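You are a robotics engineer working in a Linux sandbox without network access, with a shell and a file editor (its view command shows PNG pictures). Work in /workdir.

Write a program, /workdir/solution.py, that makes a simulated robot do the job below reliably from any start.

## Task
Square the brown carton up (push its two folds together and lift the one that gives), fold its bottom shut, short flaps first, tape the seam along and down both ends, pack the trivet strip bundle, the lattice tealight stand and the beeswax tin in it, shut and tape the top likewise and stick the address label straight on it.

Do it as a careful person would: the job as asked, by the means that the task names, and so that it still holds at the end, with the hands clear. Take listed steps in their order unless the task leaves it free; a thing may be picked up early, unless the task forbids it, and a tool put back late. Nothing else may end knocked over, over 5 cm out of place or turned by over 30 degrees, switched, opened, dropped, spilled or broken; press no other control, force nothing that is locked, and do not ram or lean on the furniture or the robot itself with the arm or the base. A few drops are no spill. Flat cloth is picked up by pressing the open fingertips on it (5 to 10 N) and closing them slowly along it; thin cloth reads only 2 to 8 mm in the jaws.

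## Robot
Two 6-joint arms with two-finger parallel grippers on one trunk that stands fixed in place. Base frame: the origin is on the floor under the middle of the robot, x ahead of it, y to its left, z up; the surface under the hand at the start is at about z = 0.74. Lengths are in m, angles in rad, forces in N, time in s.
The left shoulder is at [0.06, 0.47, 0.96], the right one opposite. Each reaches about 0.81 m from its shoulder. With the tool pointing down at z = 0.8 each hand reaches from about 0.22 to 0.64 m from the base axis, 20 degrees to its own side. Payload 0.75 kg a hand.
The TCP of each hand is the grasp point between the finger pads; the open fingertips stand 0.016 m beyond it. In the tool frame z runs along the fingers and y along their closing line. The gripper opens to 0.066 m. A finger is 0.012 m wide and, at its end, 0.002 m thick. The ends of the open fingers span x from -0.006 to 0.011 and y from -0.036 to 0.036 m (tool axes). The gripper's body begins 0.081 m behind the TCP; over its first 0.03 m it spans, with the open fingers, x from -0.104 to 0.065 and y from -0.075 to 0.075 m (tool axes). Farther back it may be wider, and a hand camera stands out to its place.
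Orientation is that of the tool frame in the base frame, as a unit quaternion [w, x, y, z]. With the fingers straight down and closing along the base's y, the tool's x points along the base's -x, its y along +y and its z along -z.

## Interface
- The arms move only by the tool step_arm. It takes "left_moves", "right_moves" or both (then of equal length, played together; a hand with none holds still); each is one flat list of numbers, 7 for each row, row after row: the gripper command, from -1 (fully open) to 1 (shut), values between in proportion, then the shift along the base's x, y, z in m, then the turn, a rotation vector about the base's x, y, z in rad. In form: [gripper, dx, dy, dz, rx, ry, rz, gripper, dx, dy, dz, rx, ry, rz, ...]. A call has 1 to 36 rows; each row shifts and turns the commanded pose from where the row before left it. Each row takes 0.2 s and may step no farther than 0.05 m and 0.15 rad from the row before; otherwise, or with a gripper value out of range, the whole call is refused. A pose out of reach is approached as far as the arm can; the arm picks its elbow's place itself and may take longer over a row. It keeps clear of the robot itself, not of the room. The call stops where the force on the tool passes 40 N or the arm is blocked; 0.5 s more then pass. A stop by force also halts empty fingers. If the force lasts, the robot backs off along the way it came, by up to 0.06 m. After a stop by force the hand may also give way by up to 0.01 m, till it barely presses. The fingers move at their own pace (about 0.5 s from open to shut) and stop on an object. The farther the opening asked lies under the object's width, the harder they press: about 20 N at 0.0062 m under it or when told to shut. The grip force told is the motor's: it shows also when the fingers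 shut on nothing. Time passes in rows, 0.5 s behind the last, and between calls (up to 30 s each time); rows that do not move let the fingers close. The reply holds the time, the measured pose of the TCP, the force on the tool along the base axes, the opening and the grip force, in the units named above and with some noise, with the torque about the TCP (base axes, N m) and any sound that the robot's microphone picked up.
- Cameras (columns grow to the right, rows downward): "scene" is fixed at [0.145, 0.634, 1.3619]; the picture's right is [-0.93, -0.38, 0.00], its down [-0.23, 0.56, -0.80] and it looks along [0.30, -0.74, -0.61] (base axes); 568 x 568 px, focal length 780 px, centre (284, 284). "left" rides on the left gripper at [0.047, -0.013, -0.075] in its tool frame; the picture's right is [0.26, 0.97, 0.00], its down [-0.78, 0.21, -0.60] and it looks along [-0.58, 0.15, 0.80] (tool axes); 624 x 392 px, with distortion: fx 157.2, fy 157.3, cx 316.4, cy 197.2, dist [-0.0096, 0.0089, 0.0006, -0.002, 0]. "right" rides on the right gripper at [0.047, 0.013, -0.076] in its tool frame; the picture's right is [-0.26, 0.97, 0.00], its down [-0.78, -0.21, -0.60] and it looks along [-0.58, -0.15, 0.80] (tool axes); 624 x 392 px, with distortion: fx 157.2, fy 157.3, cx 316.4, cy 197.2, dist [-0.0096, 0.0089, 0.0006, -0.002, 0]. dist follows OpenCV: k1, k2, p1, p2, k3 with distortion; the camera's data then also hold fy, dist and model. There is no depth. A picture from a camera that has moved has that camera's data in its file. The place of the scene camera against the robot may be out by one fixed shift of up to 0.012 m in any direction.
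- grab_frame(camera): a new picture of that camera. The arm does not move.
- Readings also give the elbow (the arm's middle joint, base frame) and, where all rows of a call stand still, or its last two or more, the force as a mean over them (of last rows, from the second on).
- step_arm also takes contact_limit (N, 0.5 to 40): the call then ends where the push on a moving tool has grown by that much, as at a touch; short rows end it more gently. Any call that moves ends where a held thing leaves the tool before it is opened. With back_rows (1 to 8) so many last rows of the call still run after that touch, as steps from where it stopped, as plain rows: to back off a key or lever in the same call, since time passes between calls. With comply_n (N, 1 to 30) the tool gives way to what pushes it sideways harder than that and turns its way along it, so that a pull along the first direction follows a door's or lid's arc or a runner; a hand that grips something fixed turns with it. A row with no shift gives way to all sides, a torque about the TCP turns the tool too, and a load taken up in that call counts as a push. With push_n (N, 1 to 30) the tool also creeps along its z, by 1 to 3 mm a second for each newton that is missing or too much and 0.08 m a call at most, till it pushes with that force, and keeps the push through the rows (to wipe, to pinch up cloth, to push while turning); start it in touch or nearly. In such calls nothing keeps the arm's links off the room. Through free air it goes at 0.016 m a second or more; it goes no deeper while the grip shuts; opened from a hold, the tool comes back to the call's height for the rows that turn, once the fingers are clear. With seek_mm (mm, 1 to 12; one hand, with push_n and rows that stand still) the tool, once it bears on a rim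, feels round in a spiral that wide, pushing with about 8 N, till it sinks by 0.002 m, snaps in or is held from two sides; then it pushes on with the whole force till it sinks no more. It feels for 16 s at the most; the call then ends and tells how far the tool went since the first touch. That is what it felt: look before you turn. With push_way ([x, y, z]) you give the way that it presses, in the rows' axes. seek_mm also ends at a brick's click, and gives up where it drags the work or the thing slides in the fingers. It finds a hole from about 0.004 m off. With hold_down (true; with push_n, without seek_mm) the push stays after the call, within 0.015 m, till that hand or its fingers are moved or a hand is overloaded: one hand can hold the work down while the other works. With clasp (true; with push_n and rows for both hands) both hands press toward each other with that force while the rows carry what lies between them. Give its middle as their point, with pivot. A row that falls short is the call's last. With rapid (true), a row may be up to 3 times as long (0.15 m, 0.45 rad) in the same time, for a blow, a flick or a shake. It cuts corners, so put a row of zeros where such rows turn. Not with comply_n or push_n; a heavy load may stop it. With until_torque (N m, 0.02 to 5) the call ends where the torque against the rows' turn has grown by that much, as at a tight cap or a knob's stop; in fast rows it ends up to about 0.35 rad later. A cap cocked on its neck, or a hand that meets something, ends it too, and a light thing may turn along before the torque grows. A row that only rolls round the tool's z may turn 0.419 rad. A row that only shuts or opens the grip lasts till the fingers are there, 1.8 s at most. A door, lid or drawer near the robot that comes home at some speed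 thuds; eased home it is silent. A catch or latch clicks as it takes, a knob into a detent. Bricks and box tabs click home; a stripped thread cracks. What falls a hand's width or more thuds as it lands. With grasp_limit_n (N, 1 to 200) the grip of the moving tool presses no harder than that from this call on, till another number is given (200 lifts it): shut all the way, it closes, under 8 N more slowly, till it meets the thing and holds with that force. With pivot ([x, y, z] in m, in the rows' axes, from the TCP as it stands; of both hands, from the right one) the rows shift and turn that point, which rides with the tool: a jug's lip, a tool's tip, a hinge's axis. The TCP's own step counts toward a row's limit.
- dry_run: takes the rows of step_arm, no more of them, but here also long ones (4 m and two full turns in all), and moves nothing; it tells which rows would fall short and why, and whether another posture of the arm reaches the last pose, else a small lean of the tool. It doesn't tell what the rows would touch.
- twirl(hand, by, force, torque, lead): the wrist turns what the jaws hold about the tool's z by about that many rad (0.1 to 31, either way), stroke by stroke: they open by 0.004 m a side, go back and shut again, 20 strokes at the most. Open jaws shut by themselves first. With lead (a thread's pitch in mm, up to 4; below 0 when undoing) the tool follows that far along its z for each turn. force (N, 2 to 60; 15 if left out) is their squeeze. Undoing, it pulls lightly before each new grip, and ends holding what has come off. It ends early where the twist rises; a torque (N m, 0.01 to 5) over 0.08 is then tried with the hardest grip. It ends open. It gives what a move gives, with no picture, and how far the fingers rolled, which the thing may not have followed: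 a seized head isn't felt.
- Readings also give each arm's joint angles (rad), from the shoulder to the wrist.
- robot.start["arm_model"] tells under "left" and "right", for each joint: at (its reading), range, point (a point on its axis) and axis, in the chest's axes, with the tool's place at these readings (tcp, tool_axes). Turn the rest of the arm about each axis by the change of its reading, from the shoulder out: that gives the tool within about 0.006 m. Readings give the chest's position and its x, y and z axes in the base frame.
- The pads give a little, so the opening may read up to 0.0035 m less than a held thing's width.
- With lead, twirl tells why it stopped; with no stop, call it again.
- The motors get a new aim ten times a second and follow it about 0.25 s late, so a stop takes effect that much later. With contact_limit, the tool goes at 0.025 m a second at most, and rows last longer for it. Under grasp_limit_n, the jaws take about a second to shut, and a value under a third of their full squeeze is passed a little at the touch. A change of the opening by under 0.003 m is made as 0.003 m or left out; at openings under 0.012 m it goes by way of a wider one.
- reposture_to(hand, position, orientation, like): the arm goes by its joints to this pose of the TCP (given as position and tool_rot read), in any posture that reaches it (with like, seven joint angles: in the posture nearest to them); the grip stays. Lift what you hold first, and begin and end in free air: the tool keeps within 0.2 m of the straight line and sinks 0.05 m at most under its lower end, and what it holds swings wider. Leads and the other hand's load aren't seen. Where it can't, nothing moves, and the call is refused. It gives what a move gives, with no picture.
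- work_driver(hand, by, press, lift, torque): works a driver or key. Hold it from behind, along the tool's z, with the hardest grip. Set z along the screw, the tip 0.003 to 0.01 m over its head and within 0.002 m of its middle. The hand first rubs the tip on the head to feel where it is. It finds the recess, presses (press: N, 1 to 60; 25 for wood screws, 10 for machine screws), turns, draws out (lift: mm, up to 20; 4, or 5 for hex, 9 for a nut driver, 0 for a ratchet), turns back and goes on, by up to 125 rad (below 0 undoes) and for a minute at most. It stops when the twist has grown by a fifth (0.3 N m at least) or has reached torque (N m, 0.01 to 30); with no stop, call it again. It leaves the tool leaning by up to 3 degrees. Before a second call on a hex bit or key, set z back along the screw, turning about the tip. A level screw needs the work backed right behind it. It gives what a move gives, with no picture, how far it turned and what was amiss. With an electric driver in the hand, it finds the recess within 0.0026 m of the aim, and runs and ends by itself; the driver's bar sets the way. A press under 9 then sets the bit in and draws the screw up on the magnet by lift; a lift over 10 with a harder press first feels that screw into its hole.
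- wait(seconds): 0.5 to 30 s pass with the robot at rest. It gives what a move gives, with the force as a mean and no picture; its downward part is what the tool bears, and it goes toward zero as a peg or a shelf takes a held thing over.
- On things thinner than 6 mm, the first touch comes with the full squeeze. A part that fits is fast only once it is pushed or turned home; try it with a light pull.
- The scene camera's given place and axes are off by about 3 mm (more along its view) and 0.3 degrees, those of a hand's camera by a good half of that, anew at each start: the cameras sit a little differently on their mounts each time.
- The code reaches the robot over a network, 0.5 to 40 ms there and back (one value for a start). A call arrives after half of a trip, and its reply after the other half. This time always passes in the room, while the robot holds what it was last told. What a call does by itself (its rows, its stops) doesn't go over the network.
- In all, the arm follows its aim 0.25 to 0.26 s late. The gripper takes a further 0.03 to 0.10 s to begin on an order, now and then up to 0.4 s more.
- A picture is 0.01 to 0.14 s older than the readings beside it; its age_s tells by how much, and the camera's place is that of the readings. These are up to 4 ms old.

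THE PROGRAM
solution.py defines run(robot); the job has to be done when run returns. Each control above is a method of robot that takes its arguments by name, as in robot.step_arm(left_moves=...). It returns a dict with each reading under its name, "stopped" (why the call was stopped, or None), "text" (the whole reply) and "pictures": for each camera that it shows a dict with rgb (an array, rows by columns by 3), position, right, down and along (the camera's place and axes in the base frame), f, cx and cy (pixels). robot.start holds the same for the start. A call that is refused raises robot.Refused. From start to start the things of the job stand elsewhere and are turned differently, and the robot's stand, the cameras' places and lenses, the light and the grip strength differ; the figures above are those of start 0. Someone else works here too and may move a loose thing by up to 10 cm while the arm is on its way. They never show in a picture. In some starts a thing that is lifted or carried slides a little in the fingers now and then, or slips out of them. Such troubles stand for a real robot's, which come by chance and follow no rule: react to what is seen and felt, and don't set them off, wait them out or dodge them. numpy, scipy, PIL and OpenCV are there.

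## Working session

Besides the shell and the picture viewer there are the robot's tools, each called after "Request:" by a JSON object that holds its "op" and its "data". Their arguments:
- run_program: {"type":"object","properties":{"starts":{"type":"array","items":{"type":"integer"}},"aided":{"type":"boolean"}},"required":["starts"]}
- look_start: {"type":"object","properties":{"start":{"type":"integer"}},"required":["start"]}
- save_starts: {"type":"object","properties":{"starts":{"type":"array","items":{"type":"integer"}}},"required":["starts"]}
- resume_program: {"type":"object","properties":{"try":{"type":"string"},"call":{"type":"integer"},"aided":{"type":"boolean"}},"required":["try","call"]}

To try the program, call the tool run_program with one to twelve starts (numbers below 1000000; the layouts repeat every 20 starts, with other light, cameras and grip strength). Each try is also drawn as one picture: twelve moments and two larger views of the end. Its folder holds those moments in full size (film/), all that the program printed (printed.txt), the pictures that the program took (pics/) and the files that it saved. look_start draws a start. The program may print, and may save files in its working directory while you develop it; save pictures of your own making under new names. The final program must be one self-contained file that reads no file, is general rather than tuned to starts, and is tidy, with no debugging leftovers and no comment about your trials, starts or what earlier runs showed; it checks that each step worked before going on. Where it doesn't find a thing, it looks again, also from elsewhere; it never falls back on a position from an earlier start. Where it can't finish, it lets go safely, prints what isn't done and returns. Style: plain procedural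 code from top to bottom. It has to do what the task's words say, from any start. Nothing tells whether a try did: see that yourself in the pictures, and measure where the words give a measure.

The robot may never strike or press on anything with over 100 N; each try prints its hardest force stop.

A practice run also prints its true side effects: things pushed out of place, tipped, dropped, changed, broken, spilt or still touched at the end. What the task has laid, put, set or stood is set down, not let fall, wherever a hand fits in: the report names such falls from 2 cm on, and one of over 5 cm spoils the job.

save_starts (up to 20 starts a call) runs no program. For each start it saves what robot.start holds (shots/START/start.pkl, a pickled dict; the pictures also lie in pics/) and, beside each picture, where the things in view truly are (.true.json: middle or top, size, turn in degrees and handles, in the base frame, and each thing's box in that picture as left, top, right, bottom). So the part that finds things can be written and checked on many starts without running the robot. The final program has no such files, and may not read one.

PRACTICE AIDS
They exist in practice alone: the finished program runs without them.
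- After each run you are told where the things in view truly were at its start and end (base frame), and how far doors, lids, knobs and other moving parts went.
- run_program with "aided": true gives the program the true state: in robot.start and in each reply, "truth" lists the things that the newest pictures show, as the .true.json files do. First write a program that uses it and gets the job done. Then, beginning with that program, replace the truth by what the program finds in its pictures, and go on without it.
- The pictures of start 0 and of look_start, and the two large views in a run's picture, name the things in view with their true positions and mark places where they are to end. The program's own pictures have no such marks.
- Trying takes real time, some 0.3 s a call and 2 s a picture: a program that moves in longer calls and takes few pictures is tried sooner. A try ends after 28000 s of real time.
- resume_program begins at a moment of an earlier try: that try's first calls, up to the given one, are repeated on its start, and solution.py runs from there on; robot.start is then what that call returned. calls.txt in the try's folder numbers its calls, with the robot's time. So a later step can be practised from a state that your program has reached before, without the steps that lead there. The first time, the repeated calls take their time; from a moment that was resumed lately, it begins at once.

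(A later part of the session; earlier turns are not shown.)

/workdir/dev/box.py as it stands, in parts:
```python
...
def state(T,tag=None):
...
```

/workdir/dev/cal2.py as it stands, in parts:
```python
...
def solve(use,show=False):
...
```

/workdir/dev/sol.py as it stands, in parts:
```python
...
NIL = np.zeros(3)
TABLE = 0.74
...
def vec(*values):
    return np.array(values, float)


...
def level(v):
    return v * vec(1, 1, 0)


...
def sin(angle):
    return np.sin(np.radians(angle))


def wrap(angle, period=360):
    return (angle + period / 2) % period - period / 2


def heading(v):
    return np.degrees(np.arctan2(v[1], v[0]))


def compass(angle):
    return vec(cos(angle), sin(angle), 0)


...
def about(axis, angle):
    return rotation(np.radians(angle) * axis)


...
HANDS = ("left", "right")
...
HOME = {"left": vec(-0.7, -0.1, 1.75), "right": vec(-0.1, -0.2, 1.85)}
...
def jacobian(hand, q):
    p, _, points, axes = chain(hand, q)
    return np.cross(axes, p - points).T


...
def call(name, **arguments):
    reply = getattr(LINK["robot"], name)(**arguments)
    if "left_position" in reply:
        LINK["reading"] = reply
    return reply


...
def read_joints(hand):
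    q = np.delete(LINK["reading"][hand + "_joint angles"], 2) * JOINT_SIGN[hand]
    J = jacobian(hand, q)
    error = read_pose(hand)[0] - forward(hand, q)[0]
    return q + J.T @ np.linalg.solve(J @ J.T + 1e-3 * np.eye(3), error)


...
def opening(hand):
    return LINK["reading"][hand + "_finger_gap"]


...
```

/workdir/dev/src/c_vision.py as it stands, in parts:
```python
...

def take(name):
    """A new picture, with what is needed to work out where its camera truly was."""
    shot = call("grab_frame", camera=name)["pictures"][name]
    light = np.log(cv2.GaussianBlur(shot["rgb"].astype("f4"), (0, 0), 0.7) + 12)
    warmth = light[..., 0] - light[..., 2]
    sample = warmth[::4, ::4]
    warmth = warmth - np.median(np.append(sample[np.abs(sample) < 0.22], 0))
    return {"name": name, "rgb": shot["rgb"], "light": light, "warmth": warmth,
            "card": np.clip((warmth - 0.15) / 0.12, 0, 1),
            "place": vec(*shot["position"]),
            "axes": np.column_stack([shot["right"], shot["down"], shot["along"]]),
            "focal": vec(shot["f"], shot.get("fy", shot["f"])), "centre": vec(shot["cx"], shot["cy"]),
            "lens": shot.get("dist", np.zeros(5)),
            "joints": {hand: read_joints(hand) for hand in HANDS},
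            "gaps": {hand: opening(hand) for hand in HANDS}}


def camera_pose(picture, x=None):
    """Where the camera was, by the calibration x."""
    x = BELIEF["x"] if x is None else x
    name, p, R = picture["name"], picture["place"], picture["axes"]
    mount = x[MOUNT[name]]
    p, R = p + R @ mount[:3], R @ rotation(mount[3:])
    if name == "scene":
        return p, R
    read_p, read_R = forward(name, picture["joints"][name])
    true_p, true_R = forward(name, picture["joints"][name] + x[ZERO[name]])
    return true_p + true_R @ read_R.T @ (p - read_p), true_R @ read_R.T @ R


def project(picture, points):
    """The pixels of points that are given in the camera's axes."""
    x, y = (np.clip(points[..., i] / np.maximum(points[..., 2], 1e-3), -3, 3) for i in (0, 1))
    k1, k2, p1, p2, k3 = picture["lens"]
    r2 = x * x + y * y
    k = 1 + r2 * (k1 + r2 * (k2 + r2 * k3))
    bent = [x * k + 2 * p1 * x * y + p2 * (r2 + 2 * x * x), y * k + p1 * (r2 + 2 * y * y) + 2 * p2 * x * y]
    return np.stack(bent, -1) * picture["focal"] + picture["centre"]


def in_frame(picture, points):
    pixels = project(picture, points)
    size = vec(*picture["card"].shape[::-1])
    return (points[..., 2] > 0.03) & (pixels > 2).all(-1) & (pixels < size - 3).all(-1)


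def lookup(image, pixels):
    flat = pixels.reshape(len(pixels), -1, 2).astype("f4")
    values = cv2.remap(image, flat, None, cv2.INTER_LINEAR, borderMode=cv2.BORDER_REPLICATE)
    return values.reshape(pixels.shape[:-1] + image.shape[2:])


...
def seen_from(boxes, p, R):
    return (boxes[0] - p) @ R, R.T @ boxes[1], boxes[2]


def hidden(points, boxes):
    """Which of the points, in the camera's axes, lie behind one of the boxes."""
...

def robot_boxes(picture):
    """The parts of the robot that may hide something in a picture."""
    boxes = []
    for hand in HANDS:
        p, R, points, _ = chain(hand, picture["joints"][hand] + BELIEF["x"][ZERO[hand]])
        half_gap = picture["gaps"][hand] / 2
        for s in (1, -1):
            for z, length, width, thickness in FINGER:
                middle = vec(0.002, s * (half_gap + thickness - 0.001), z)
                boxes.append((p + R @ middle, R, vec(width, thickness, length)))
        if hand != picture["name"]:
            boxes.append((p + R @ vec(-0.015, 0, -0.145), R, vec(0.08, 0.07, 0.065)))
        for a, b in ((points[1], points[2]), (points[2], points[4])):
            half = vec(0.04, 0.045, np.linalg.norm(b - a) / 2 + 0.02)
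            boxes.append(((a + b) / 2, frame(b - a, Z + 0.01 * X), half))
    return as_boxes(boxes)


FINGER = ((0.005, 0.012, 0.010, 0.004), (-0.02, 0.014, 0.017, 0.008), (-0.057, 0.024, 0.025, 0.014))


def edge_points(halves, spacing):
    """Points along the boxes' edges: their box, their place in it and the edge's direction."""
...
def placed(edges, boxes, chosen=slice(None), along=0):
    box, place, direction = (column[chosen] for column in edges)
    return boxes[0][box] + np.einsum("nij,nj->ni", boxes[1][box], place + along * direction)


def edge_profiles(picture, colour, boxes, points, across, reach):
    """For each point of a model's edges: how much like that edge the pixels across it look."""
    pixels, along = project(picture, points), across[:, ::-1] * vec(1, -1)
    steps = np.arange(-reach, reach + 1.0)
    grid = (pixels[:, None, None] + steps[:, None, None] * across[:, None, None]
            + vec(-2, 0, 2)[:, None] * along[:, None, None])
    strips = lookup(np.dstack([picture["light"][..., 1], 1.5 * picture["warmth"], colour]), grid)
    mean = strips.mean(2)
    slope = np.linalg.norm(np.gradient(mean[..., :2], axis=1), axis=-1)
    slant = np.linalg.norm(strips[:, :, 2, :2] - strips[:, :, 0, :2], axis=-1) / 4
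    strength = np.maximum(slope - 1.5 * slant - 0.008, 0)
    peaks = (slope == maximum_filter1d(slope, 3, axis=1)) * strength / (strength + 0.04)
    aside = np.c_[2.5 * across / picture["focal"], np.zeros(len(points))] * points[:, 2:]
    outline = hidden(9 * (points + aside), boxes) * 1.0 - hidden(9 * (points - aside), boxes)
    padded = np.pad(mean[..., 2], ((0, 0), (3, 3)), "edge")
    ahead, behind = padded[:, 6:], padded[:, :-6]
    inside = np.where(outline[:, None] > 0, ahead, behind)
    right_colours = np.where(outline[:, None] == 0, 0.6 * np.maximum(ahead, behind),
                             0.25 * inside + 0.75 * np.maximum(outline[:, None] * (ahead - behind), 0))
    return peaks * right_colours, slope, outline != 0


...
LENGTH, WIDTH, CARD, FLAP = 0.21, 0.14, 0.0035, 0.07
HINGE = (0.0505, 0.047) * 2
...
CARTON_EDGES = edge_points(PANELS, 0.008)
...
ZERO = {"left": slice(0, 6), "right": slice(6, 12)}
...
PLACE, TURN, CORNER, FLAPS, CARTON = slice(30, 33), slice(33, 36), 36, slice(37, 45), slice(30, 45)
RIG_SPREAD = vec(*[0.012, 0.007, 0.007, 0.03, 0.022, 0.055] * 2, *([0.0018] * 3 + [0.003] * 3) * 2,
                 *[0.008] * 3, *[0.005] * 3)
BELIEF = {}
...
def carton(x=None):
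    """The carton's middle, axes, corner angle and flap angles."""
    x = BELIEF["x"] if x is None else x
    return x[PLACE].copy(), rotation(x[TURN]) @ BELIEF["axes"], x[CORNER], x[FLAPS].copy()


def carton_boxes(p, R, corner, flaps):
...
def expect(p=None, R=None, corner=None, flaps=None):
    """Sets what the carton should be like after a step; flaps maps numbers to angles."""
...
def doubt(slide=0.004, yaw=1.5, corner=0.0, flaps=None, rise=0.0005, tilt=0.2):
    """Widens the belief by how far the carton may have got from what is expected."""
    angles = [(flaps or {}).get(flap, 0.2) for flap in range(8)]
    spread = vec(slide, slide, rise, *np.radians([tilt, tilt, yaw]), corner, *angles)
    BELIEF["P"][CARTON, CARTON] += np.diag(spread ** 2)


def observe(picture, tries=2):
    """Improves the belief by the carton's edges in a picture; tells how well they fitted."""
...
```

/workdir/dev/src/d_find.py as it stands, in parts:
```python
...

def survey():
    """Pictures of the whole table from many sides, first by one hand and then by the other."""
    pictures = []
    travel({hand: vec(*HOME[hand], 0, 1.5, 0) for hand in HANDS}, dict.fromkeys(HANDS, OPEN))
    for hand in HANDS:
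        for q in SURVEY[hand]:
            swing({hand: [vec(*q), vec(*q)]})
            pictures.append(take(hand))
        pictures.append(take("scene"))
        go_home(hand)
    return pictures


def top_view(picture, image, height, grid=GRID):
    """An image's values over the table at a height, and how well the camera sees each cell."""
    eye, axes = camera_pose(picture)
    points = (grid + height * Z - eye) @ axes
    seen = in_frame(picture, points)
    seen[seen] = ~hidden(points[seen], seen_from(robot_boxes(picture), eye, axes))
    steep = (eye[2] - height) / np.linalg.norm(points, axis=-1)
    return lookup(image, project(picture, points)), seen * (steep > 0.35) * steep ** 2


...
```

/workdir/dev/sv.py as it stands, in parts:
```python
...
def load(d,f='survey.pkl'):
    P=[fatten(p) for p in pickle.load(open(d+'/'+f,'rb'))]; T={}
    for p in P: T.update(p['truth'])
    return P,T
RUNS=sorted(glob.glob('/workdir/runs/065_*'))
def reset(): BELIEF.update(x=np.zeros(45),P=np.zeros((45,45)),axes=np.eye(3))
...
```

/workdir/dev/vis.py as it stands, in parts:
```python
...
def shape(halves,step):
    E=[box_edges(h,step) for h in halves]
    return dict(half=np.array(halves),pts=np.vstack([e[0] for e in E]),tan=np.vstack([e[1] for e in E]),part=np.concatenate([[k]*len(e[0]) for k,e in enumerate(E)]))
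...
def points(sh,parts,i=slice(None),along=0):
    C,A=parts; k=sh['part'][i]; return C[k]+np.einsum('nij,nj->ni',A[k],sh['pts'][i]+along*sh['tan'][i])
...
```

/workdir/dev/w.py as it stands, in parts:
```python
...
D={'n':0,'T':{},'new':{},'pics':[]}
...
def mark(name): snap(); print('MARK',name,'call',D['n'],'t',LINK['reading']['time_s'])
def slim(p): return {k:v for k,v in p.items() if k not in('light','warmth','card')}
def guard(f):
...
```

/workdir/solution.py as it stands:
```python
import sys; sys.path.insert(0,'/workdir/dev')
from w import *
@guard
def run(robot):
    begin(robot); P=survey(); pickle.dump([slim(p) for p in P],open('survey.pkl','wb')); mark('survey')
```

View /tmp/m.png

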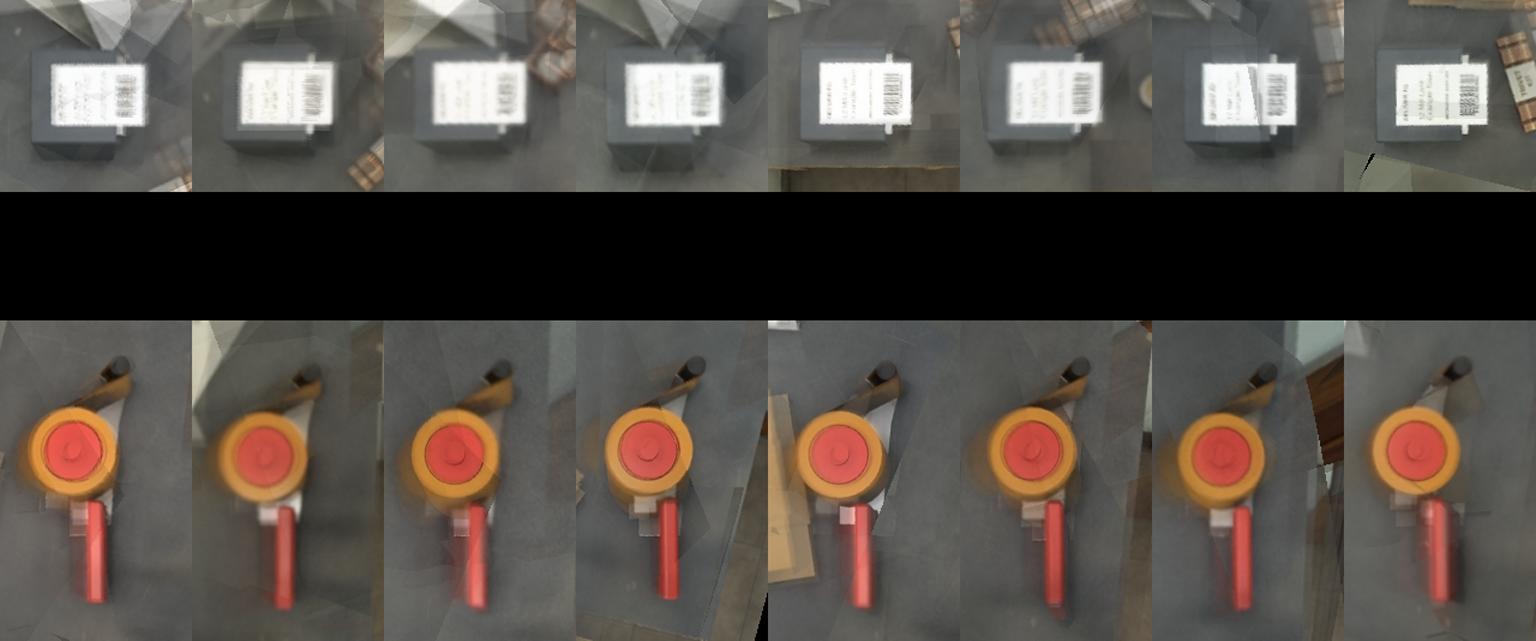

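```bash
cd /workdir; python3 - <<'E'
import re
s=open('dev/src/c_vision.py').read()
a=s.index('def take(name):'); b=s.index('def camera_pose')
s=s[:a]+'''def ramp(values, low, high):
    return np.clip((values - low) / (high - low), 0, 1)


def colours(rgb):
    """Brightness and warmth, and how well each pixel fits each class of colour."""
    light = np.log(cv2.GaussianBlur(rgb.astype("f4"), (0, 0), 0.7) + 12)
    tints = light[..., :2] - light[..., 1:]
    grey = np.vstack([tints[np.abs(tints).sum(-1) < 0.22][::16], np.zeros((1, 2), "f4")])
    red, yellow = np.moveaxis(tints - np.median(grey, 0), -1, 0)
    card = ramp(red + yellow, 0.15, 0.27)
    return {"light": light[..., 1], "warmth": red + yellow, "card": card,
            "red": ramp(red, 0.42, 0.55), "yellow": ramp(yellow - red, 0.15, 0.25),
            "wood": card * ramp(red - yellow, -0.08, -0.03) * ramp(red, 0.55, 0.42),
            "white": ramp(light[..., 1], 4.95, 5.25) * (1 - card)}


def take(name):
    """A new picture, with what is needed to work out where its camera truly was."""
    shot = call("grab_frame", camera=name)["pictures"][name]
    return {"name": name, "rgb": shot["rgb"], **colours(shot["rgb"]), "place": vec(*shot["position"]),
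            "axes": np.column_stack([shot["right"], shot["down"], shot["along"]]),
            "focal": vec(shot["f"], shot.get("fy", shot["f"])), "centre": vec(shot["cx"], shot["cy"]),
            "lens": shot.get("dist", np.zeros(5)),
            "joints": {hand: read_joints(hand) for hand in HANDS},
            "gaps": {hand: opening(hand) for hand in HANDS}}


'''+s[b:]
s=s.replace('picture["light"][..., 1]','picture["light"]')
s=s.replace('''    boxes = []
    for hand in HANDS:
        p, R, points''','''    boxes = [DECK]
    for hand in HANDS:
        p, R, points''')
s=s.replace('''FINGER = ((0.005, 0.012, 0.010, 0.004), (-0.02, 0.014, 0.017, 0.008), (-0.057, 0.024, 0.025, 0.014))


''','')
s=s.replace('''def robot_boxes(picture):''','''DECK = vec(0, 0, 0.815), np.eye(3), vec(0.175, 0.6, 0.02)
FINGER = ((0.005, 0.012, 0.010, 0.004), (-0.02, 0.014, 0.017, 0.008), (-0.057, 0.024, 0.025, 0.014))


def robot_boxes(picture):''')
s=s.replace('''RIG_SPREAD = vec(*[0.012, 0.007, 0.007, 0.03, 0.022, 0.055] * 2, *([0.0018] * 3 + [0.003] * 3) * 2,
                 *[0.008] * 3, *[0.005] * 3)''','''RIG_SPREAD = vec(*[0.035, 0.01, 0.012, 0.07, 0.035, 0.06] * 2, *([0.0018] * 3 + [0.003] * 3) * 2,
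                 *[0.012] * 3, *[0.006] * 3)''')
open('dev/src/c_vision.py','w').write(s)
s=open('dev/src/d_find.py').read()
a=s.index('CELL = '); b=s.index('def survey'); c=s.index('def top_view')
s=s[:a]+'\n\n'+s[b:c]+'''def patch(middle, half_x, half_y, cell):
    """A level grid of points."""
    x, y = (cell * np.arange(-int(half / cell), int(half / cell) + 1) for half in (half_x, half_y))
    return level(middle) + np.stack(np.meshgrid(x, y, [0], indexing="ij"), -1)[:, :, 0]


def mosaic(pictures, colour, points):
    """How much of a colour the pictures show at the points, the steeper views counting more."""
    total, weight = np.zeros((2, *points.shape[:-1]))
    for picture in pictures:
        eye, axes = camera_pose(picture)
        rays = (points - eye) @ axes
        steep = (eye[2] - points[..., 2]) / np.linalg.norm(rays, axis=-1)
        seen = in_frame(picture, rays) & (steep > 0.35)
        seen[seen] = ~hidden(rays[seen], seen_from(robot_boxes(picture), eye, axes))
        total += seen * steep ** 2 * lookup(picture[colour], project(picture, rays))
        weight += seen * steep ** 2
    return total / (weight + 1e-6)


def oblong(length, width, x0=0, y0=0):
    return lambda x, y: np.maximum(np.abs(x - x0) - length / 2, np.abs(y - y0) - width / 2)


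def disc(radius, x0=0, y0=0):
    return lambda x, y: np.hypot(x - x0, y - y0) - radius


# A look is a list of (colour, height, outline); an outline gives the distance to its edge.
LOOKS = {
    "carton": [("card", 0.005, oblong(LENGTH + WIDTH, 2 * (HINGE[0] + FLAP)))],
    "trivet": [("wood", 0.019, lambda x, y: oblong(0.046, 0.042, 0.047)(np.abs(x), y)),
               ("white", 0.019, oblong(0.048, 0.042))],
    "stand": [("wood", 0.025, lambda x, y: np.maximum(oblong(0.052, 0.052)(x, y), -disc(0.018)(x, y))),
              ("white", 0.022, disc(0.018))],
    "tin": [("yellow", 0.02, disc(0.02))],
    "label": [("white", 0.075, oblong(0.114, 0.076))],
    "gun": [("red", 0.04, oblong(0.12, 0.022)), ("red", 0.054, disc(0.035, 0.13, 0.024))]}
EXTENT = {"carton": 0.24, "trivet": 0.09, "stand": 0.05, "tin": 0.035, "label": 0.085, "gun": 0.18}
YAWS = {"carton": range(-180, 0, 3), "trivet": range(-90, 90, 6), "stand": range(0, 90, 10), "tin": [0],
        "label": range(-90, 90, 5), "gun": range(-60, 60, 3)}
TABLE_TOP = vec(0.44, -0.22, 0), 0.34, 0.68


def best_match(name, pictures, area, cell, yaws):
    """How well, where and at which heading the look of a thing best fits within an area."""
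    grid = patch(area[0], area[1] + EXTENT[name], area[2] + EXTENT[name], cell)
    allowed = (np.abs(grid - level(area[0]))[..., :2] <= area[1:]).all(-1)
    views = [mosaic(pictures, colour, grid + (TABLE + height) * Z) for colour, height, _ in LOOKS[name]]
    found = []
    for yaw in yaws:
        x, y, _ = np.moveaxis(patch(NIL, EXTENT[name], EXTENT[name], cell) @ about(Z, yaw), -1, 0)
        merit = 0
        for view, (_, _, outline) in zip(views, LOOKS[name]):
            inside, round_it = ramp(outline(x, y), cell / 2, -cell / 2), ramp(outline(x, y), 0.014, 0.01)
            kernel = inside / inside.sum() - (round_it - inside) / (round_it - inside).sum()
            merit = merit + allowed * cv2.filter2D(view, -1, kernel) / len(views)
        found.append((merit.max(), yaw, np.unravel_index(merit.argmax(), merit.shape)))
    merit, yaw, cell = max(found)
    return merit, grid[cell], yaw


def locate(name, pictures, area=TABLE_TOP):
    """The merit, place and heading of a thing on the table."""
    _, place, yaw = best_match(name, pictures, area, 0.004, YAWS[name])
    return best_match(name, pictures, (place, 0.006, 0.006), 0.001, yaw + np.arange(-6, 7) * (name != "tin"))


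def lying(yaw):
    """The axes of the carton when it lies on its front wall."""
    return np.column_stack([compass(yaw), -Z, compass(yaw + 90)])


def calibrate(pictures):
    """Finds the flat carton, either way round, and fits the arms and cameras to it."""
    _, place, yaw = best_match("carton", pictures, TABLE_TOP, 0.006, YAWS["carton"])
    prior = np.diag(RIG_SPREAD ** -2)
    for hand in HANDS:
        J = jacobian(hand, vec(*HOME[hand], 0, 1.5, 0))
        prior[ZERO[hand], ZERO[hand]] += J.T @ J / 0.012 ** 2
    outcomes = []
    for turn in (0, 180):
        BELIEF.update(x=np.zeros(45))
        expect(place + (TABLE + CARD + WIDTH * sin(2) / 2) * Z, lying(yaw + turn), 2)
        for _ in range(2):
            BELIEF["P"] = np.pad(np.linalg.inv(prior), (0, 15))
            doubt(0.015, 3, rise=0.0002, tilt=0.05)
            scores = [observe(picture) for picture in pictures]
        outcomes.append((sum(scores), np.count_nonzero(scores), dict(BELIEF)))
    _, fitted, belief = max(outcomes, key=lambda outcome: outcome[0])
    BELIEF.update(belief)
    return fitted >= 7


'''
open('dev/src/d_find.py','w').write(s)
s=open('dev/w.py').read()
s=s.replace("if k not in('light','warmth','card')","if k not in('light','warmth','card','red','yellow','wood','white')")
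s+='''NAMES={'trivet':'trivet strip bundle','stand':'lattice tealight stand','tin':'beeswax tin','label':'address label','gun':'red tape gun'}
def true_place(name,T=None):
    t=(T or D['T'])[NAMES[name]]; c=np.array(t['handles'][0] if name=='gun' else t['centre']); return c+D.get('off',NIL),t['yaw']+(90 if name=='label' else 0)
PERIOD={'trivet':180,'stand':90,'tin':1,'label':180,'gun':360}
'''
open('dev/w.py','w').write(s)
E
dev/build; cat > /tmp/t5.py <<'E'
import sys; sys.path.insert(0,'/workdir/dev')
from sv import *
import box
for d in RUNS:
    reset(); P,T=load(d); t=time.time()
    if len(sys.argv)>1: ok=calibrate(P); pickle.dump(dict(BELIEF),open(d+'/belief.pkl','wb'))
    else: BELIEF.update(pickle.load(open(d+'/belief.pkl','rb')))
    p,R,_,_=box.state(T); D['off']=level(carton()[0]-p); o=d[-2:]+str((D['off'][:2]*1000).round())
    for n in NAMES:
        m,c,y=locate(n,P); a,b=true_place(n,T); o+=' | %s %.2f %4.0f%4.0f%4.0f'%(n[:3],m,*(c-a)[:2]*1000,wrap(y-b,PERIOD[n]))
    print(o,round(time.time()-t))
E
python3 /tmp/t5.py 1
```

```text
20[-6.  5.] | tri 0.75   -3  -4   1 | sta 0.69   -1  -3  -1 | tin 0.70   -3  -3   0 | lab 0.81   -5  -2   0 | gun 0.63    5  -0   2 26
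21[ 253. -667.] | tri 0.37 -272 678   0 | sta 0.27 -525-259  10 | tin 0.38 -277 672   0 | lab 0.42  -66-243 -12 | gun 0.33 -222 625  -5 20
23[-2.  1.] | tri 0.78    0  -3  -1 | sta 0.53    0  -2   8 | tin 0.60    2  -0   0 | lab 0.79   -2  -3   0 | gun 0.64   -1   4   1 25
24[  75. -446.] | tri 0.39  -81 437  -3 | sta 0.28 -444-135  38 | tin 0.33  -72 442   0 | lab 0.52  -78 428  -2 | gun 0.34  -77 443   1 21
26[11.  4.] | tri 0.75   -2  -4   0 | sta 0.56   -2  -2  -6 | tin 0.69   -1  -2   0 | lab 0.82   -3  -4   0 | gun 0.64    1   1   2 26
27[-11.   3.] | tri 0.78   -1  -2   0 | sta 0.36    1   0  18 | tin 0.61   -2  -1   0 | lab 0.82   -1  -4   0 | gun 0.71    4   1   2 25
28[-4.  2.] | tri 0.79   -4  -2   0 | sta 0.57   -2  -0   2 | tin 0.62   -2  -1   0 | lab 0.79   -4  -2   0 | gun 0.66   -3   6   1 26
30[-3.  3.] | tri 0.77   -2  -2   0 | sta 0.41   -1  -3  10 | tin 0.68   -2  -3   0 | lab 0.75   -3  -1   1 | gun 0.57    6   1   3 27
31[ 319. -622.] | tri 0.22 -324 635   5 | sta 0.17 -130 415  -7 | tin 0.27 -2341014   0 | lab 0.39 -150-208  11 | gun 0.50 -309 614   3 23
34[10.  9.] | tri 0.77   -6  -5   1 | sta 0.54   -5   2  -8 | tin 0.69   -5  -3   0 | lab 0.77   -6  -2   1 | gun 0.50    4   2   2 25
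36[-10.   2.] | tri 0.80    3  -2  -1 | sta 0.54    3  -2  -3 | tin 0.58    4   1   0 | lab 0.82    4  -5  -1 | gun 0.69    2   3   1 27
37[2. 6.] | tri 0.77    1  -2   1 | sta 0.59   -0  -4   2 | tin 0.69   -1  -3   0 | lab 0.79   -2  -2   1 | gun 0.67    2   3   0 26
```

```bash
cd /workdir; python3 - <<'E'
s=open('dev/src/d_find.py').read()
s=s.replace('''        seen = in_frame(picture, rays) & (steep > 0.35)
        seen[seen] = ~hidden(rays[seen], seen_from(robot_boxes(picture), eye, axes))
        total += seen * steep ** 2 * lookup(picture[colour], project(picture, rays))
        weight += seen * steep ** 2
''','''        pixels = project(picture, rays)
        seen = lookup(picture["clear"], pixels) * (rays[..., 2] > 0.03) * (steep > 0.35) * steep ** 2
        total += seen * lookup(picture[colour], pixels)
        weight += seen
''')
s=s.replace('''best_match("carton", pictures, TABLE_TOP, 0.006''','''best_match("carton", pictures, (vec(0.35, -0.22, 0), 0.2, 0.3), 0.006''')
open('dev/src/d_find.py','w').write(s)
s=open('dev/src/c_vision.py').read()
s=s.replace('''    return {"name": name, "rgb": shot["rgb"], **colours(shot["rgb"]), "place": vec(*shot["position"]),
            "axes": np.column_stack([shot["right"], shot["down"], shot["along"]]),
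            "focal": vec(shot["f"], shot.get("fy", shot["f"])), "centre": vec(shot["cx"], shot["cy"]),
            "lens": shot.get("dist", np.zeros(5)),
            "joints": {hand: read_joints(hand) for hand in HANDS},
            "gaps": {hand: opening(hand) for hand in HANDS}}
''','''    picture = {"name": name, "rgb": shot["rgb"], **colours(shot["rgb"]), "place": vec(*shot["position"]),
               "axes": np.column_stack([shot["right"], shot["down"], shot["along"]]),
               "focal": vec(shot["f"], shot.get("fy", shot["f"])), "centre": vec(shot["cx"], shot["cy"]),
               "lens": shot.get("dist", np.zeros(5)),
               "joints": {hand: read_joints(hand) for hand in HANDS},
               "gaps": {hand: opening(hand) for hand in HANDS}}
    height, width = picture["card"].shape
    pixels = np.stack(np.meshgrid(np.arange(2, width, 4), np.arange(2, height, 4)), -1)
    rays = np.dstack([(pixels - picture["centre"]) / picture["focal"], np.ones(pixels.shape[:2])])
    covered = hidden(2 * rays.reshape(-1, 3), seen_from(robot_boxes(picture), *camera_pose(picture)))
    clear = cv2.resize(1.0 - covered.reshape(rays.shape[:2]), (width - 4, height - 4))
    return {**picture, "clear": np.pad(clear, 2).astype("f4")}
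''')
s=s.replace('''    x, y = (np.clip(points[..., i] / np.maximum(points[..., 2], 1e-3), -3, 3) for i in (0, 1))''','''    x, y = (np.clip(points[..., i] / np.maximum(points[..., 2], 1e-3), -3, 3) for i in (0, 1))''')
open('dev/src/c_vision.py','w').write(s)
s=open('dev/w.py').read()
s=s.replace("'wood','white')","'wood','white','clear')")
open('dev/w.py','w').write(s)
E
dev/build; python3 /tmp/t5.py 1
cat > /tmp/t6.py <<'E'
import sys; sys.path.insert(0,'/workdir/dev')
from sv import *
import box
G={}
for d in RUNS:
    reset(); P,T=load(d); BELIEF.update(pickle.load(open(d+'/belief.pkl','rb')))
    for pic in P:
        if pic['name']=='scene': continue
        eye,A=camera_pose(pic); W=carton_boxes(*carton()); boxes=seen_from(W,eye,A); E=CARTON_EDGES; pts=placed(E,boxes)
        ch=np.flatnonzero(in_frame(pic,pts)); ch=ch[~hidden(pts[ch],boxes)]; ch=ch[~hidden(pts[ch],seen_from(robot_boxes(pic),eye,A))]
        px=project(pic,pts[ch]); al=project(pic,placed(E,boxes,ch,0.002))-px; L=np.linalg.norm(al,axis=1)+1e-9; ac=al[:,::-1]*vec(-1,1)/L[:,None]
        prof,slope,out=edge_profiles(pic,pic['card'],boxes,pts[ch],ac,6); st=np.arange(-6,7.); k=np.clip((prof*np.exp(-st**2/6)).argmax(1),1,11); r=np.arange(len(k))
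        lo,mi,hi=(slope[r,k+j] for j in(-1,0,1)); f=st[k]+np.clip(.5*(lo-hi)/np.minimum(lo+hi-2*mi,-1e-6),-.5,.5); sup=prof[r,k]
        p,R,_,_=carton(); loc=(placed(E,W,ch)-p)@R
        for i in r[sup>0.15]:
            d_=W[1][E[0][ch[i]]]@E[2][ch[i]]@R; ax=0 if abs(d_[2])>.9 else 2 if abs(d_[0])>.9 else None
            if ax is None: continue
            g=(project(pic,pts[ch[i]]+0.001*A.T@R[:,ax])-px[i])@ac[i]
            if abs(g)<0.15: continue
            G.setdefault(('XYZ'[ax],round(loc[i,ax],3),bool(out[i])),[]).append((f[i]/g,f[i]*np.sign(g),abs(g)))
for k in sorted(G):
    v=np.array(G[k])
    if len(v)>60: print(k,len(v),'mm %.2f px %.2f'%tuple(np.median(v,0)[:2]),'near %.2f far %.2f'%(np.median(v[v[:,2]>np.median(v[:,2]),0]),np.median(v[v[:,2]<=np.median(v[:,2]),0])))
E
python3 /tmp/t6.py
```

```text
20[-6.  5.] | tri 0.75   -3  -4   1 | sta 0.68   -1  -3  -1 | tin 0.70   -3  -3   0 | lab 0.81   -5  -2   0 | gun 0.63    5  -0   2 12
21[-6.  0.] | tri 0.68   -1  -4  -1 | sta 0.59    0  -2   6 | tin 0.61   -1  -2   0 | lab 0.79   -1  -3  -1 | gun 0.65   -2   2   1 10
23[-2.  1.] | tri 0.78    0  -3  -1 | sta 0.53    0  -2   7 | tin 0.59    3  -0   0 | lab 0.79   -2  -3   0 | gun 0.64   -1   3   2 12
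24[-0.  4.] | tri 0.77   -4  -2   0 | sta 0.53   -5   0   4 | tin 0.63   -5  -1   0 | lab 0.78   -4  -2   0 | gun 0.71    6   3   2 12
26[11.  4.] | tri 0.75   -2  -4   0 | sta 0.55   -2  -2  -6 | tin 0.69   -1  -1   0 | lab 0.82   -3  -4   0 | gun 0.64    1   1   2 13
27[-11.   3.] | tri 0.78   -1  -2   0 | sta 0.36    1   0  18 | tin 0.62   -2  -1   0 | lab 0.82   -1  -4   0 | gun 0.71    4   1   2 14
28[-4.  2.] | tri 0.79   -4  -2   0 | sta 0.57   -2  -0   3 | tin 0.64   -2  -1   0 | lab 0.82   -4  -2   1 | gun 0.66   -2   6   2 13
30[-3.  3.] | tri 0.76   -2  -2   0 | sta 0.41   -1  -3  10 | tin 0.68   -3  -2   0 | lab 0.73   -3  -1   1 | gun 0.57    6   1   3 13
31[-74. -39.] | tri 0.20   27   6  -1 | sta 0.16  193-360  14 | tin 0.31  197 411   0 | lab 0.35  177-575   9 | gun 0.28   74  66   1 12
34[10.  9.] | tri 0.77   -7  -5   1 | sta 0.54   -5   2  -8 | tin 0.69   -5  -3   0 | lab 0.77   -6  -1   1 | gun 0.51    4   2   2 11
36[-10.   2.] | tri 0.80    3  -2  -1 | sta 0.54    3  -2  -4 | tin 0.58    4   1   0 | lab 0.82    4  -5  -1 | gun 0.69    2   3   1 12
37[2. 6.] | tri 0.77    1  -2   0 | sta 0.58   -0  -3   2 | tin 0.69   -1  -3   0 | lab 0.79   -2  -2   1 | gun 0.67    2   3   0 12
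('X', np.float64(-0.175), True) 2914 mm -0.24 px -0.09 near -0.03 far -0.57
('X', np.float64(-0.172), False) 62 mm -0.46 px -0.23 near -0.09 far -1.72
('X', np.float64(-0.172), True) 1492 mm -0.61 px -0.21 near -0.26 far -1.19
('X', np.float64(-0.171), True) 2329 mm 0.87 px 0.39 near 0.95 far 0.75
('X', np.float64(-0.039), False) 2207 mm -0.35 px -0.11 near 0.28 far -1.04
('X', np.float64(-0.035), False) 671 mm -1.53 px -0.70 near -2.82 far 2.80
('X', np.float64(-0.032), False) 2342 mm 0.31 px 0.11 near -0.05 far 0.82
('X', np.float64(0.171), True) 1660 mm 0.09 px 0.03 near -0.32 far 0.56
('X', np.float64(0.172), True) 292 mm -0.99 px -0.45 near -1.41 far -0.56
('X', np.float64(0.175), True) 1636 mm -0.15 px -0.06 near -0.31 far 0.13
('Z', np.float64(-0.121), True) 2737 mm -0.02 px -0.01 near 0.11 far -0.22
('Z', np.float64(-0.12), True) 2724 mm -0.23 px -0.12 near -0.06 far -0.66
('Z', np.float64(-0.117), False) 529 mm 0.24 px 0.23 near 0.39 far 0.06
('Z', np.float64(-0.117), True) 1592 mm -2.82 px -1.03 near -2.58 far -3.07
('Z', np.float64(-0.051), False) 1251 mm -0.96 px -0.44 near 0.38 far -2.52
('Z', np.float64(-0.05), False) 1333 mm -0.41 px -0.20 near 0.09 far -2.08
('Z', np.float64(-0.047), False) 1141 mm 2.51 px 1.15 near 2.17 far 3.47
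('Z', np.float64(0.047), False) 1629 mm 1.91 px 0.83 near 1.40 far 2.64
('Z', np.float64(0.05), False) 533 mm -0.81 px -0.41 near 0.99 far -3.01
('Z', np.float64(0.051), False) 1099 mm -1.57 px -0.63 near 0.70 far -3.01
('Z', np.float64(0.117), False) 79 mm -0.65 px -0.64 near -0.78 far -0.44
('Z', np.float64(0.117), True) 1917 mm 1.69 px 0.57 near 0.98 far 2.55
('Z', np.float64(0.12), True) 1799 mm 0.13 px 0.05 near -0.00 far 0.30
('Z', np.float64(0.121), True) 2764 mm 0.11 px 0.04 near -0.01 far 0.33
```

```bash
cd /workdir; python3 - <<'E'
s=open('dev/src/c_vision.py').read()
s=s.replace('''    light = np.log(cv2.GaussianBlur(rgb.astype("f4"), (0, 0), 0.7) + 12)
''','''    smooth = cv2.GaussianBlur(rgb.astype("f4"), (0, 0), 0.7) + 12
    light = np.log(smooth)
''')
s=s.replace('''return {"light": light[..., 1], "warmth": red + yellow, "card": card,''','''return {"light": smooth[..., 1], "warmth": smooth[..., 0] - smooth[..., 2], "card": card,''')
s=s.replace('''    mean = strips.mean(2)
''','''    strips[..., :2] /= strips[..., :1].mean((1, 2), keepdims=True)
    mean = strips.mean(2)
''')
open('dev/src/c_vision.py','w').write(s)
E
dev/build; cat > /tmp/t7.py <<'E'
import sys; sys.path.insert(0,'/workdir/dev')
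from sv import *
import box
d=RUNS[8]; reset(); P,T=load(d); p,R,_,_=box.state(T); print(p,heading(R[:,0]))
print(best_match("carton", P, (vec(0.35, -0.22, 0), 0.2, 0.3), 0.006, YAWS["carton"]))
fe=sol.fit_edges
def f(*a):
    r=fe(*a); print('   %.0f %.2f chi %.1f'%(r['score'],r['share'],r['y']@np.linalg.solve(a[-1],r['y'])),end=''); return r
sol.fit_edges=f
ob=sol.observe
def o(pic): s=ob(pic); print('  ',pic['name'],(carton()[0]-p).round(3)); return s
sol.observe=o
calibrate(P)
E
python3 /tmp/t7.py | head -30
```

```text
[ 0.3497 -0.26    0.7462] -86.18947396632817
(np.float64(0.4636023066642396), array([ 0.332, -0.334,  0.   ]), -177)
   119 0.68 chi 6.9   119 0.68 chi 6.8   left [-0.026 -0.058 -0.   ]
   15 0.01 chi 1.0   15 0.00 chi 0.8   left [-0.026 -0.058 -0.   ]
   19 0.07 chi 1.7   19 0.07 chi 1.7   left [-0.026 -0.058 -0.   ]
   16 0.09 chi 0.8   16 0.09 chi 0.9   left [-0.026 -0.058 -0.   ]
   20 0.11 chi 2.1   20 0.12 chi 2.1   left [-0.026 -0.058 -0.   ]
   28 0.35 chi 2.6   28 0.35 chi 2.5   scene [-0.026 -0.058 -0.   ]
   51 0.49 chi 3.3   51 0.49 chi 3.3   right [-0.026 -0.058 -0.   ]
   73 0.62 chi 1.3   74 0.61 chi 1.3   right [-0.029 -0.062 -0.   ]
   29 0.53 chi 0.6   30 0.51 chi 0.6   right [-0.029 -0.063 -0.   ]
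   41 0.40 chi 1.6   40 0.40 chi 1.6   right [-0.029 -0.063 -0.   ]
   20 0.39 chi 3.8   19 0.34 chi 3.5   right [-0.029 -0.063 -0.   ]
   26 0.00 chi 4.2   26 0.00 chi 4.2   right [-0.029 -0.063 -0.   ]
   44 0.35 chi 1.8   44 0.35 chi 1.8   scene [-0.029 -0.063 -0.   ]
   118 0.68 chi 0.3   120 0.68 chi 0.3   left [-0.029 -0.058 -0.   ]
   16 0.01 chi 1.1   15 0.01 chi 1.1   left [-0.029 -0.058 -0.   ]
   19 0.07 chi 2.7   19 0.07 chi 2.7   left [-0.029 -0.058 -0.   ]
   16 0.09 chi 0.8   16 0.09 chi 0.8   left [-0.029 -0.058 -0.   ]
   20 0.11 chi 3.1   20 0.11 chi 3.2   left [-0.029 -0.058 -0.   ]
   29 0.34 chi 1.8   28 0.34 chi 1.8   scene [-0.029 -0.058 -0.   ]
   53 0.51 chi 2.8   52 0.50 chi 2.8   right [-0.041 -0.055 -0.   ]
   67 0.50 chi 4.4   67 0.49 chi 4.6   right [-0.041 -0.055 -0.   ]
   27 0.49 chi 3.7   27 0.49 chi 3.6   right [-0.041 -0.055 -0.   ]
   37 0.14 chi 11.1   38 0.14 chi 11.1   right [-0.041 -0.055 -0.   ]
   20 0.40 chi 1.4   20 0.40 chi 1.4   right [-0.041 -0.055 -0.   ]
   22 0.00 chi 4.4   22 0.00 chi 4.4   right [-0.041 -0.055 -0.   ]
   43 0.35 chi 0.7   43 0.35 chi 0.7   scene [-0.041 -0.055 -0.   ]
   114 0.64 chi 7.7   113 0.64 chi 7.7   left [-0.025 -0.058 -0.   ]
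   9 0.00 chi 0.7   9 0.00 chi 0.6   left [-0.025 -0.058 -0.   ]
```

```bash
cd /workdir; python3 - <<'E'
s=open('dev/src/d_find.py').read()
s=s.replace('''            inside, round_it = ramp(outline(x, y), cell / 2, -cell / 2), ramp(outline(x, y), 0.014, 0.01)
            kernel = inside / inside.sum() - (round_it - inside) / (round_it - inside).sum()
''','''            inside = ramp(outline(x, y), cell / 2, -cell / 2)
            border = (outline(x, y) < 0.006 + 0.1 * EXTENT[name]) - inside
            kernel = inside / inside.sum() - (0.5 if name == "carton" else 1) * border / border.sum()
''')
open('dev/src/d_find.py','w').write(s)
E
dev/build;  python3 /tmp/t5.py 1
```

```text
20[-4.  3.] | tri 0.78   -3  -3   1 | sta 0.67   -1  -2  -5 | tin 0.70   -3  -3   0 | lab 0.84   -4  -1   0 | gun 0.76    6   0   1 12
21[-5. -2.] | tri 0.73    1  -1  -1 | sta 0.58    2  -0   0 | tin 0.61   -0  -0   0 | lab 0.83    2  -1  -1 | gun 0.77   -1   1   0 11
23[ 0. -1.] | tri 0.81    1  -2  -1 | sta 0.53    2  -2   1 | tin 0.60    3   2   0 | lab 0.82    1  -2   0 | gun 0.78   -0   1   1 12
24[1. 1.] | tri 0.79   -3  -0   0 | sta 0.52   -3   1   5 | tin 0.64   -4   1   0 | lab 0.81   -2   1   1 | gun 0.83    7   3   2 12
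26[13.  2.] | tri 0.77   -2  -2   0 | sta 0.54   -1  -1  -5 | tin 0.69   -1   0   0 | lab 0.83   -2  -2   0 | gun 0.77    1   1   1 14
27[-9.  0.] | tri 0.81   -1  -0   0 | sta 0.35   -1  -0  18 | tin 0.63   -2   2   0 | lab 0.86    0  -1   0 | gun 0.82    3   1   2 13
28[-3.  0.] | tri 0.81   -3  -0   0 | sta 0.56   -1  -0   3 | tin 0.65   -2   1   0 | lab 0.84   -2  -0   0 | gun 0.78   -1   4   1 13
30[-1.  3.] | tri 0.80   -3  -1   0 | sta 0.41   -2  -2  14 | tin 0.68   -4  -1   0 | lab 0.75   -4  -0   1 | gun 0.73    6  -0   3 13
31[-9. -2.] | tri 0.79    3  -1  -1 | sta 0.52    3  -3  -2 | tin 0.65    3  -2   0 | lab 0.85    5  -4  -1 | gun 0.76   -4   2   1 13
34[11.  7.] | tri 0.79   -5  -4   0 | sta 0.52   -3   2   1 | tin 0.70   -4  -2   0 | lab 0.80   -4   0   1 | gun 0.63    5   0   2 13
36[-8. -1.] | tri 0.82    3  -0  -1 | sta 0.54    3  -1 -19 | tin 0.59    4   4   0 | lab 0.85    4  -2  -1 | gun 0.80   -0   3   0 14
37[4. 5.] | tri 0.80   -0  -1   0 | sta 0.56   -1  -3   2 | tin 0.70   -0  -2   0 | lab 0.83   -2  -1   1 | gun 0.76    1   1   0 14
```

```bash
cd /workdir; ls runs/061_start2 runs/061_start2/film runs/062_start2/pics | head -60; cat runs/036_start2/solution.py; cat runs/040_start2/solution.py
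```

```text
runs/061_start2:
calls.txt
film
film.png
log.pkl
pics
printed.txt
solution.py
states.pkl

runs/061_start2/film:
00_410s.png
01_422s.png
02_424s.png
03_428s.png
04_432s.png
05_434s.png
06_437s.png
07_447s.png
08_449s.png
09_451s.png
10_452s.png
11_454s.png

runs/062_start2/pics:
421_right.json
421_right.png
423_right.json
423_right.png
425_right.json
425_right.png
import sys; sys.path.insert(0,'/workdir/dev')
from st import *
@guard
def run(robot):
    restore(robot,33,89)
    p,R,th,_=see('before'); c=corners(th)@R.T+p
    def pose(h,a,back=0,r=0.05,lean=22,skew=35,gap=0.032,push=0.004):
        s=1 if h=='left' else -1; u=s*R[:,0]; v=-R[:,1]; k=np.radians(skew); d=u*np.cos(k)+v*np.sin(k); a=np.radians(a)
        m=c[0 if h=='left' else 1]-0.0035*u+(push-0.0035)*v+0.047*Z+r*(np.sin(a)*u+np.cos(a)*Z)+gap/2*(v*np.cos(k)+u*np.sin(k))-back*d
        return onwall(m,d,Z,90-lean)+(grip(gap),)
    go(*[(S[h]['p']+0.1*Z+0.03*Y*s,) for h,s in zip(HANDS,(1,-1))])
    for h in HANDS: rep(h,*pose(h,0,0.06)[:2],like=(*S[h]['q'][:3],0,1,0))
    sh()
    for b in (0.02,0.01,0): go(*[pose(h,0,b) for h in HANDS],step=0.008,free=False); see(b)
    for a in (10,20,30,45,60,75,90):
        go(*[pose(h,a) for h in HANDS],step=0.008,free=False); see(a)
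    sh()
    mark('ninety')
    for a in (75,60,45,30): go(*[pose(h,a) for h in HANDS],step=0.008,free=False)
    see('rel'); go(*[pose(h,20,0.05) for h in HANDS],step=0.008,free=False); see('rel')
    mark('short')
import sys; sys.path.insert(0,'/workdir/dev')
from st import *
@guard
def run(robot):
    restore(robot,38,142)
    st=see('before'); p,R,th,_=st
    def pose(h,a,r=0.04,lean=15,up=0):
        c,out,_=hinge(st,(h,'bottom')); a=np.radians(a)
        T=frame(-Z*np.cos(np.radians(lean))-out*np.sin(np.radians(lean)),-out-1.2*R[:,1])
        return tip(c+r*(-np.sin(a)*out+np.cos(a)*Z)+up*Z,T),T,1
    def release():
        for a in (110,80,50): go(*[pose(h,a,up=0.01) for h in HANDS],step=0.01,free=False)
        see('rel')
    def press():
        for a in (80,100,120,140): go(*[pose(h,a,up=0.003) for h in HANDS],step=0.01,free=False)
        see('down')
    release()
    for i in range(2): press(); release()
    for k in (1,3):
        press()
        for i in range(k): call('wait',seconds=30)
        sh(); release()
    go(*[pose(h,40,up=0.08) for h in HANDS]); see('up')
    mark('short')
```

```bash
cd /workdir; cat runs/045_start2/solution.py; cat runs/046_start2/solution.py; cat runs/047_start2/solution.py; grep -n "def push" -A14 dev/lib2.py
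```

```text
import sys; sys.path.insert(0,'/workdir/dev')
from st import *
@guard
def run(robot):
    restore(robot,40,189)
    st=see('before'); p,R,th,_=st; u=R[:,0]
    H={}
    for h in HANDS:
        c,out,_=hinge(st,('front' if h=='left' else 'back','bottom')); H[h]=c-u*((c-p)@u),out
    def pose(h,a,r=0.05,back=0,up=0):
        c,out=H[h]; a=np.radians(a); s=1 if h=='left' else -1
        z=unit(-Z+0.7*s*u-0.45*out); T=frame(z,Z)
        n=np.cos(a)*out+np.sin(a)*Z
        return tip(c+r*(-np.sin(a)*out+np.cos(a)*Z)+(back+0.006)*n+up*Z,T),T,1
    def angle(h):
        c,out=H[h]; p,T=meas(h); d=p+0.016*T[:,2]-c; return np.degrees(np.arctan2(-d@out,d[2]))+7
    for h in HANDS: rep(h,*pose(h,0,back=0.03,up=0.07)[:2],like=(*S[h]['q'][:3],0,1,0))
    go(*[pose(h,0,back=0.025) for h in HANDS]); settle(*HANDS); sh()
    a=-8
    for i in range(30):
        a=min(a+8,np.mean([angle(h) for h in HANDS])+10,98) if i else 0
        track(*[pose(h,a) for h in HANDS],step=0.008,limit=12); an=see('%.0f'%a)[3]; fs()
        if a==98: break
    mark('down')
    call('wait',seconds=25); see('waited')
    go(*[pose(h,80,up=0.01) for h in HANDS],step=0.01,free=False); see('rel')
    go(*[pose(h,40,up=0.02) for h in HANDS],step=0.01,free=False); see('rel')
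    go(*[pose(h,40,up=0.06) for h in HANDS]); see('up')
    mark('long')
import sys; sys.path.insert(0,'/workdir/dev')
from st import *
@guard
def run(robot):
    restore(robot,40,189); st=state(S['T']); p,R,th,_=st; u=R[:,0]
    restore(robot,45,218)
    H={}
    for h in HANDS:
        c,out,_=hinge(st,('front' if h=='left' else 'back','bottom')); H[h]=c-u*((c-p)@u),out
    def pose(h,a,r=0.05,back=0,up=0,F=0):
        c,out=H[h]; a=np.radians(a); s=1 if h=='left' else -1
        z=unit(-Z+0.7*s*u-0.45*out); T=frame(z,Z)
        n=np.cos(a)*out+np.sin(a)*Z
        return tip(c+r*(-np.sin(a)*out+np.cos(a)*Z)+(back+0.006)*n+up*Z,T),T,1,-F*n
    for a,F in ((62,4),(75,4),(88,5),(96,6)):
        go(*[pose(h,a,F=F,r=0.045) for h in HANDS],step=0.01,free=False); see(a); fs()
    mark('down')
    call('wait',seconds=25); see('waited')
    go(*[pose(h,80,up=0.005) for h in HANDS],step=0.01,free=False); see('rel')
    go(*[pose(h,40,up=0.01) for h in HANDS],step=0.01,free=False); see('rel')
    go(*[pose(h,40,up=0.06) for h in HANDS]); see('up')
    mark('long')
import sys; sys.path.insert(0,'/workdir/dev')
from st import *
@guard
def run(robot):
    restore(robot,46,234); st=see('start'); p,R,th,_=st; u=R[:,0]; top=p+0.0523*Z
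    rep('right',V(0.36,-0.5,1.0),Ry(-20)@DOWN,like=(0,0,2,0,1,0))
    take_gun()
    def hold(x,up,F=0): 
        c,T=onwall(top+x*u+up*Z,-Z,-u,45); return c,T@Rz(0),grip(0.05),-F*Z
    T=frame(-Z+u,Z)
    def hold(x,up,F=0): return top+x*u+up*Z-T@V(-0.006,0,0.016),T,grip(0.05),-F*Z
    rep('left',*hold(-0.075,0.07)[:2]); go(left=hold(-0.075,0.055)); settle('left')
    for up,F in ((0.035,1),(0.02,5),(0.01,7),(-0.002,10)): go(left=hold(-0.075,up,F),step=0.01,free=False); see(up); fs()
    go(right=gun_at(top+0.3*u+0.07*Z,u,15),step=0.02); go(right=gun_at(top+0.02*u+0.06*Z,u,30),step=0.02); gun_in_hand(); sh()
    mark('ready')
    go(right=gun_at(top+0.0*u+0.03*Z,u,30),step=0.02); settle('right'); gun_in_hand(); see('above')
    go(right=gun_at(top+0.0*u+0.011*Z,u,30)+(1,-5*Z),step=0.005,free=False); gun_in_hand(); see('on'); fs()
    for x in (0.03,0.06,0.09):
        go(right=gun_at(top+x*u+0.011*Z,u,30)+(1,-5*Z),step=0.008,free=False); gun_in_hand(); see(x); fs(); pic('left')
    mark('rolled')
186:def push(h,poses,way,F,still=0,**kw):
187-    """rows through the given poses while the robot keeps a push; the creep is taken into the wanted pose"""
188-    a=S[h]; start=(a['p'],a['R']); last=start; rows=[]
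189-    for p,R in [last]*still+list(poses):
190-        rows+=[a['g'],*(p-last[0]),*lg(R@last[1].T)]; last=p,R
191-    r=call('step_arm',**{h+'_moves':[float(x) for x in rows]},push_n=F,push_way=[float(x) for x in way],**kw)
192-    e=meas(h)[0]-last[0] if RB[0] else O; creep=way*(e@way); k=1/(way@np.linalg.inv(stiffness(h))@way)
193-    a['cmd']=(a['cmd'][0]+last[0]-start[0]+creep+way*(F/k-a['F']@way/k),last[1]@start[1].T@a['cmd'][1])
194-    a.update(p=last[0]+creep,R=last[1],F=F*way); a['q']=ik(h,a['p'],a['R'],a['q'])
195-    print('   push',S['n'],r['stopped'],'e',(e*1000).round(0),'k %.0f'%k,r.get('heard'))
196-    return r
197-def resync(h,way):
198-    a=S[h]; e=way*((meas(h)[0]-a['p'])@way); a['cmd']=(a['cmd'][0]+e,a['cmd'][1]); print('   resync',(e*1000).round(0))
199-def margin(h,poses,near):
200-    """least distance to a joint limit along the poses, and the first posture"""
```

```bash
cd /workdir; python3 - <<'E'
import cv2,glob,numpy as np
fs=sorted(glob.glob('runs/061_start2/film/*.png')); ims=[cv2.imread(fs[i]) for i in (1,3,5,8)]; print(ims[0].shape)
m=np.vstack([np.hstack(ims[:2]),np.hstack(ims[2:])]); cv2.imwrite('/tmp/m.png',m)
E
```

```text
(400, 640, 3)
```

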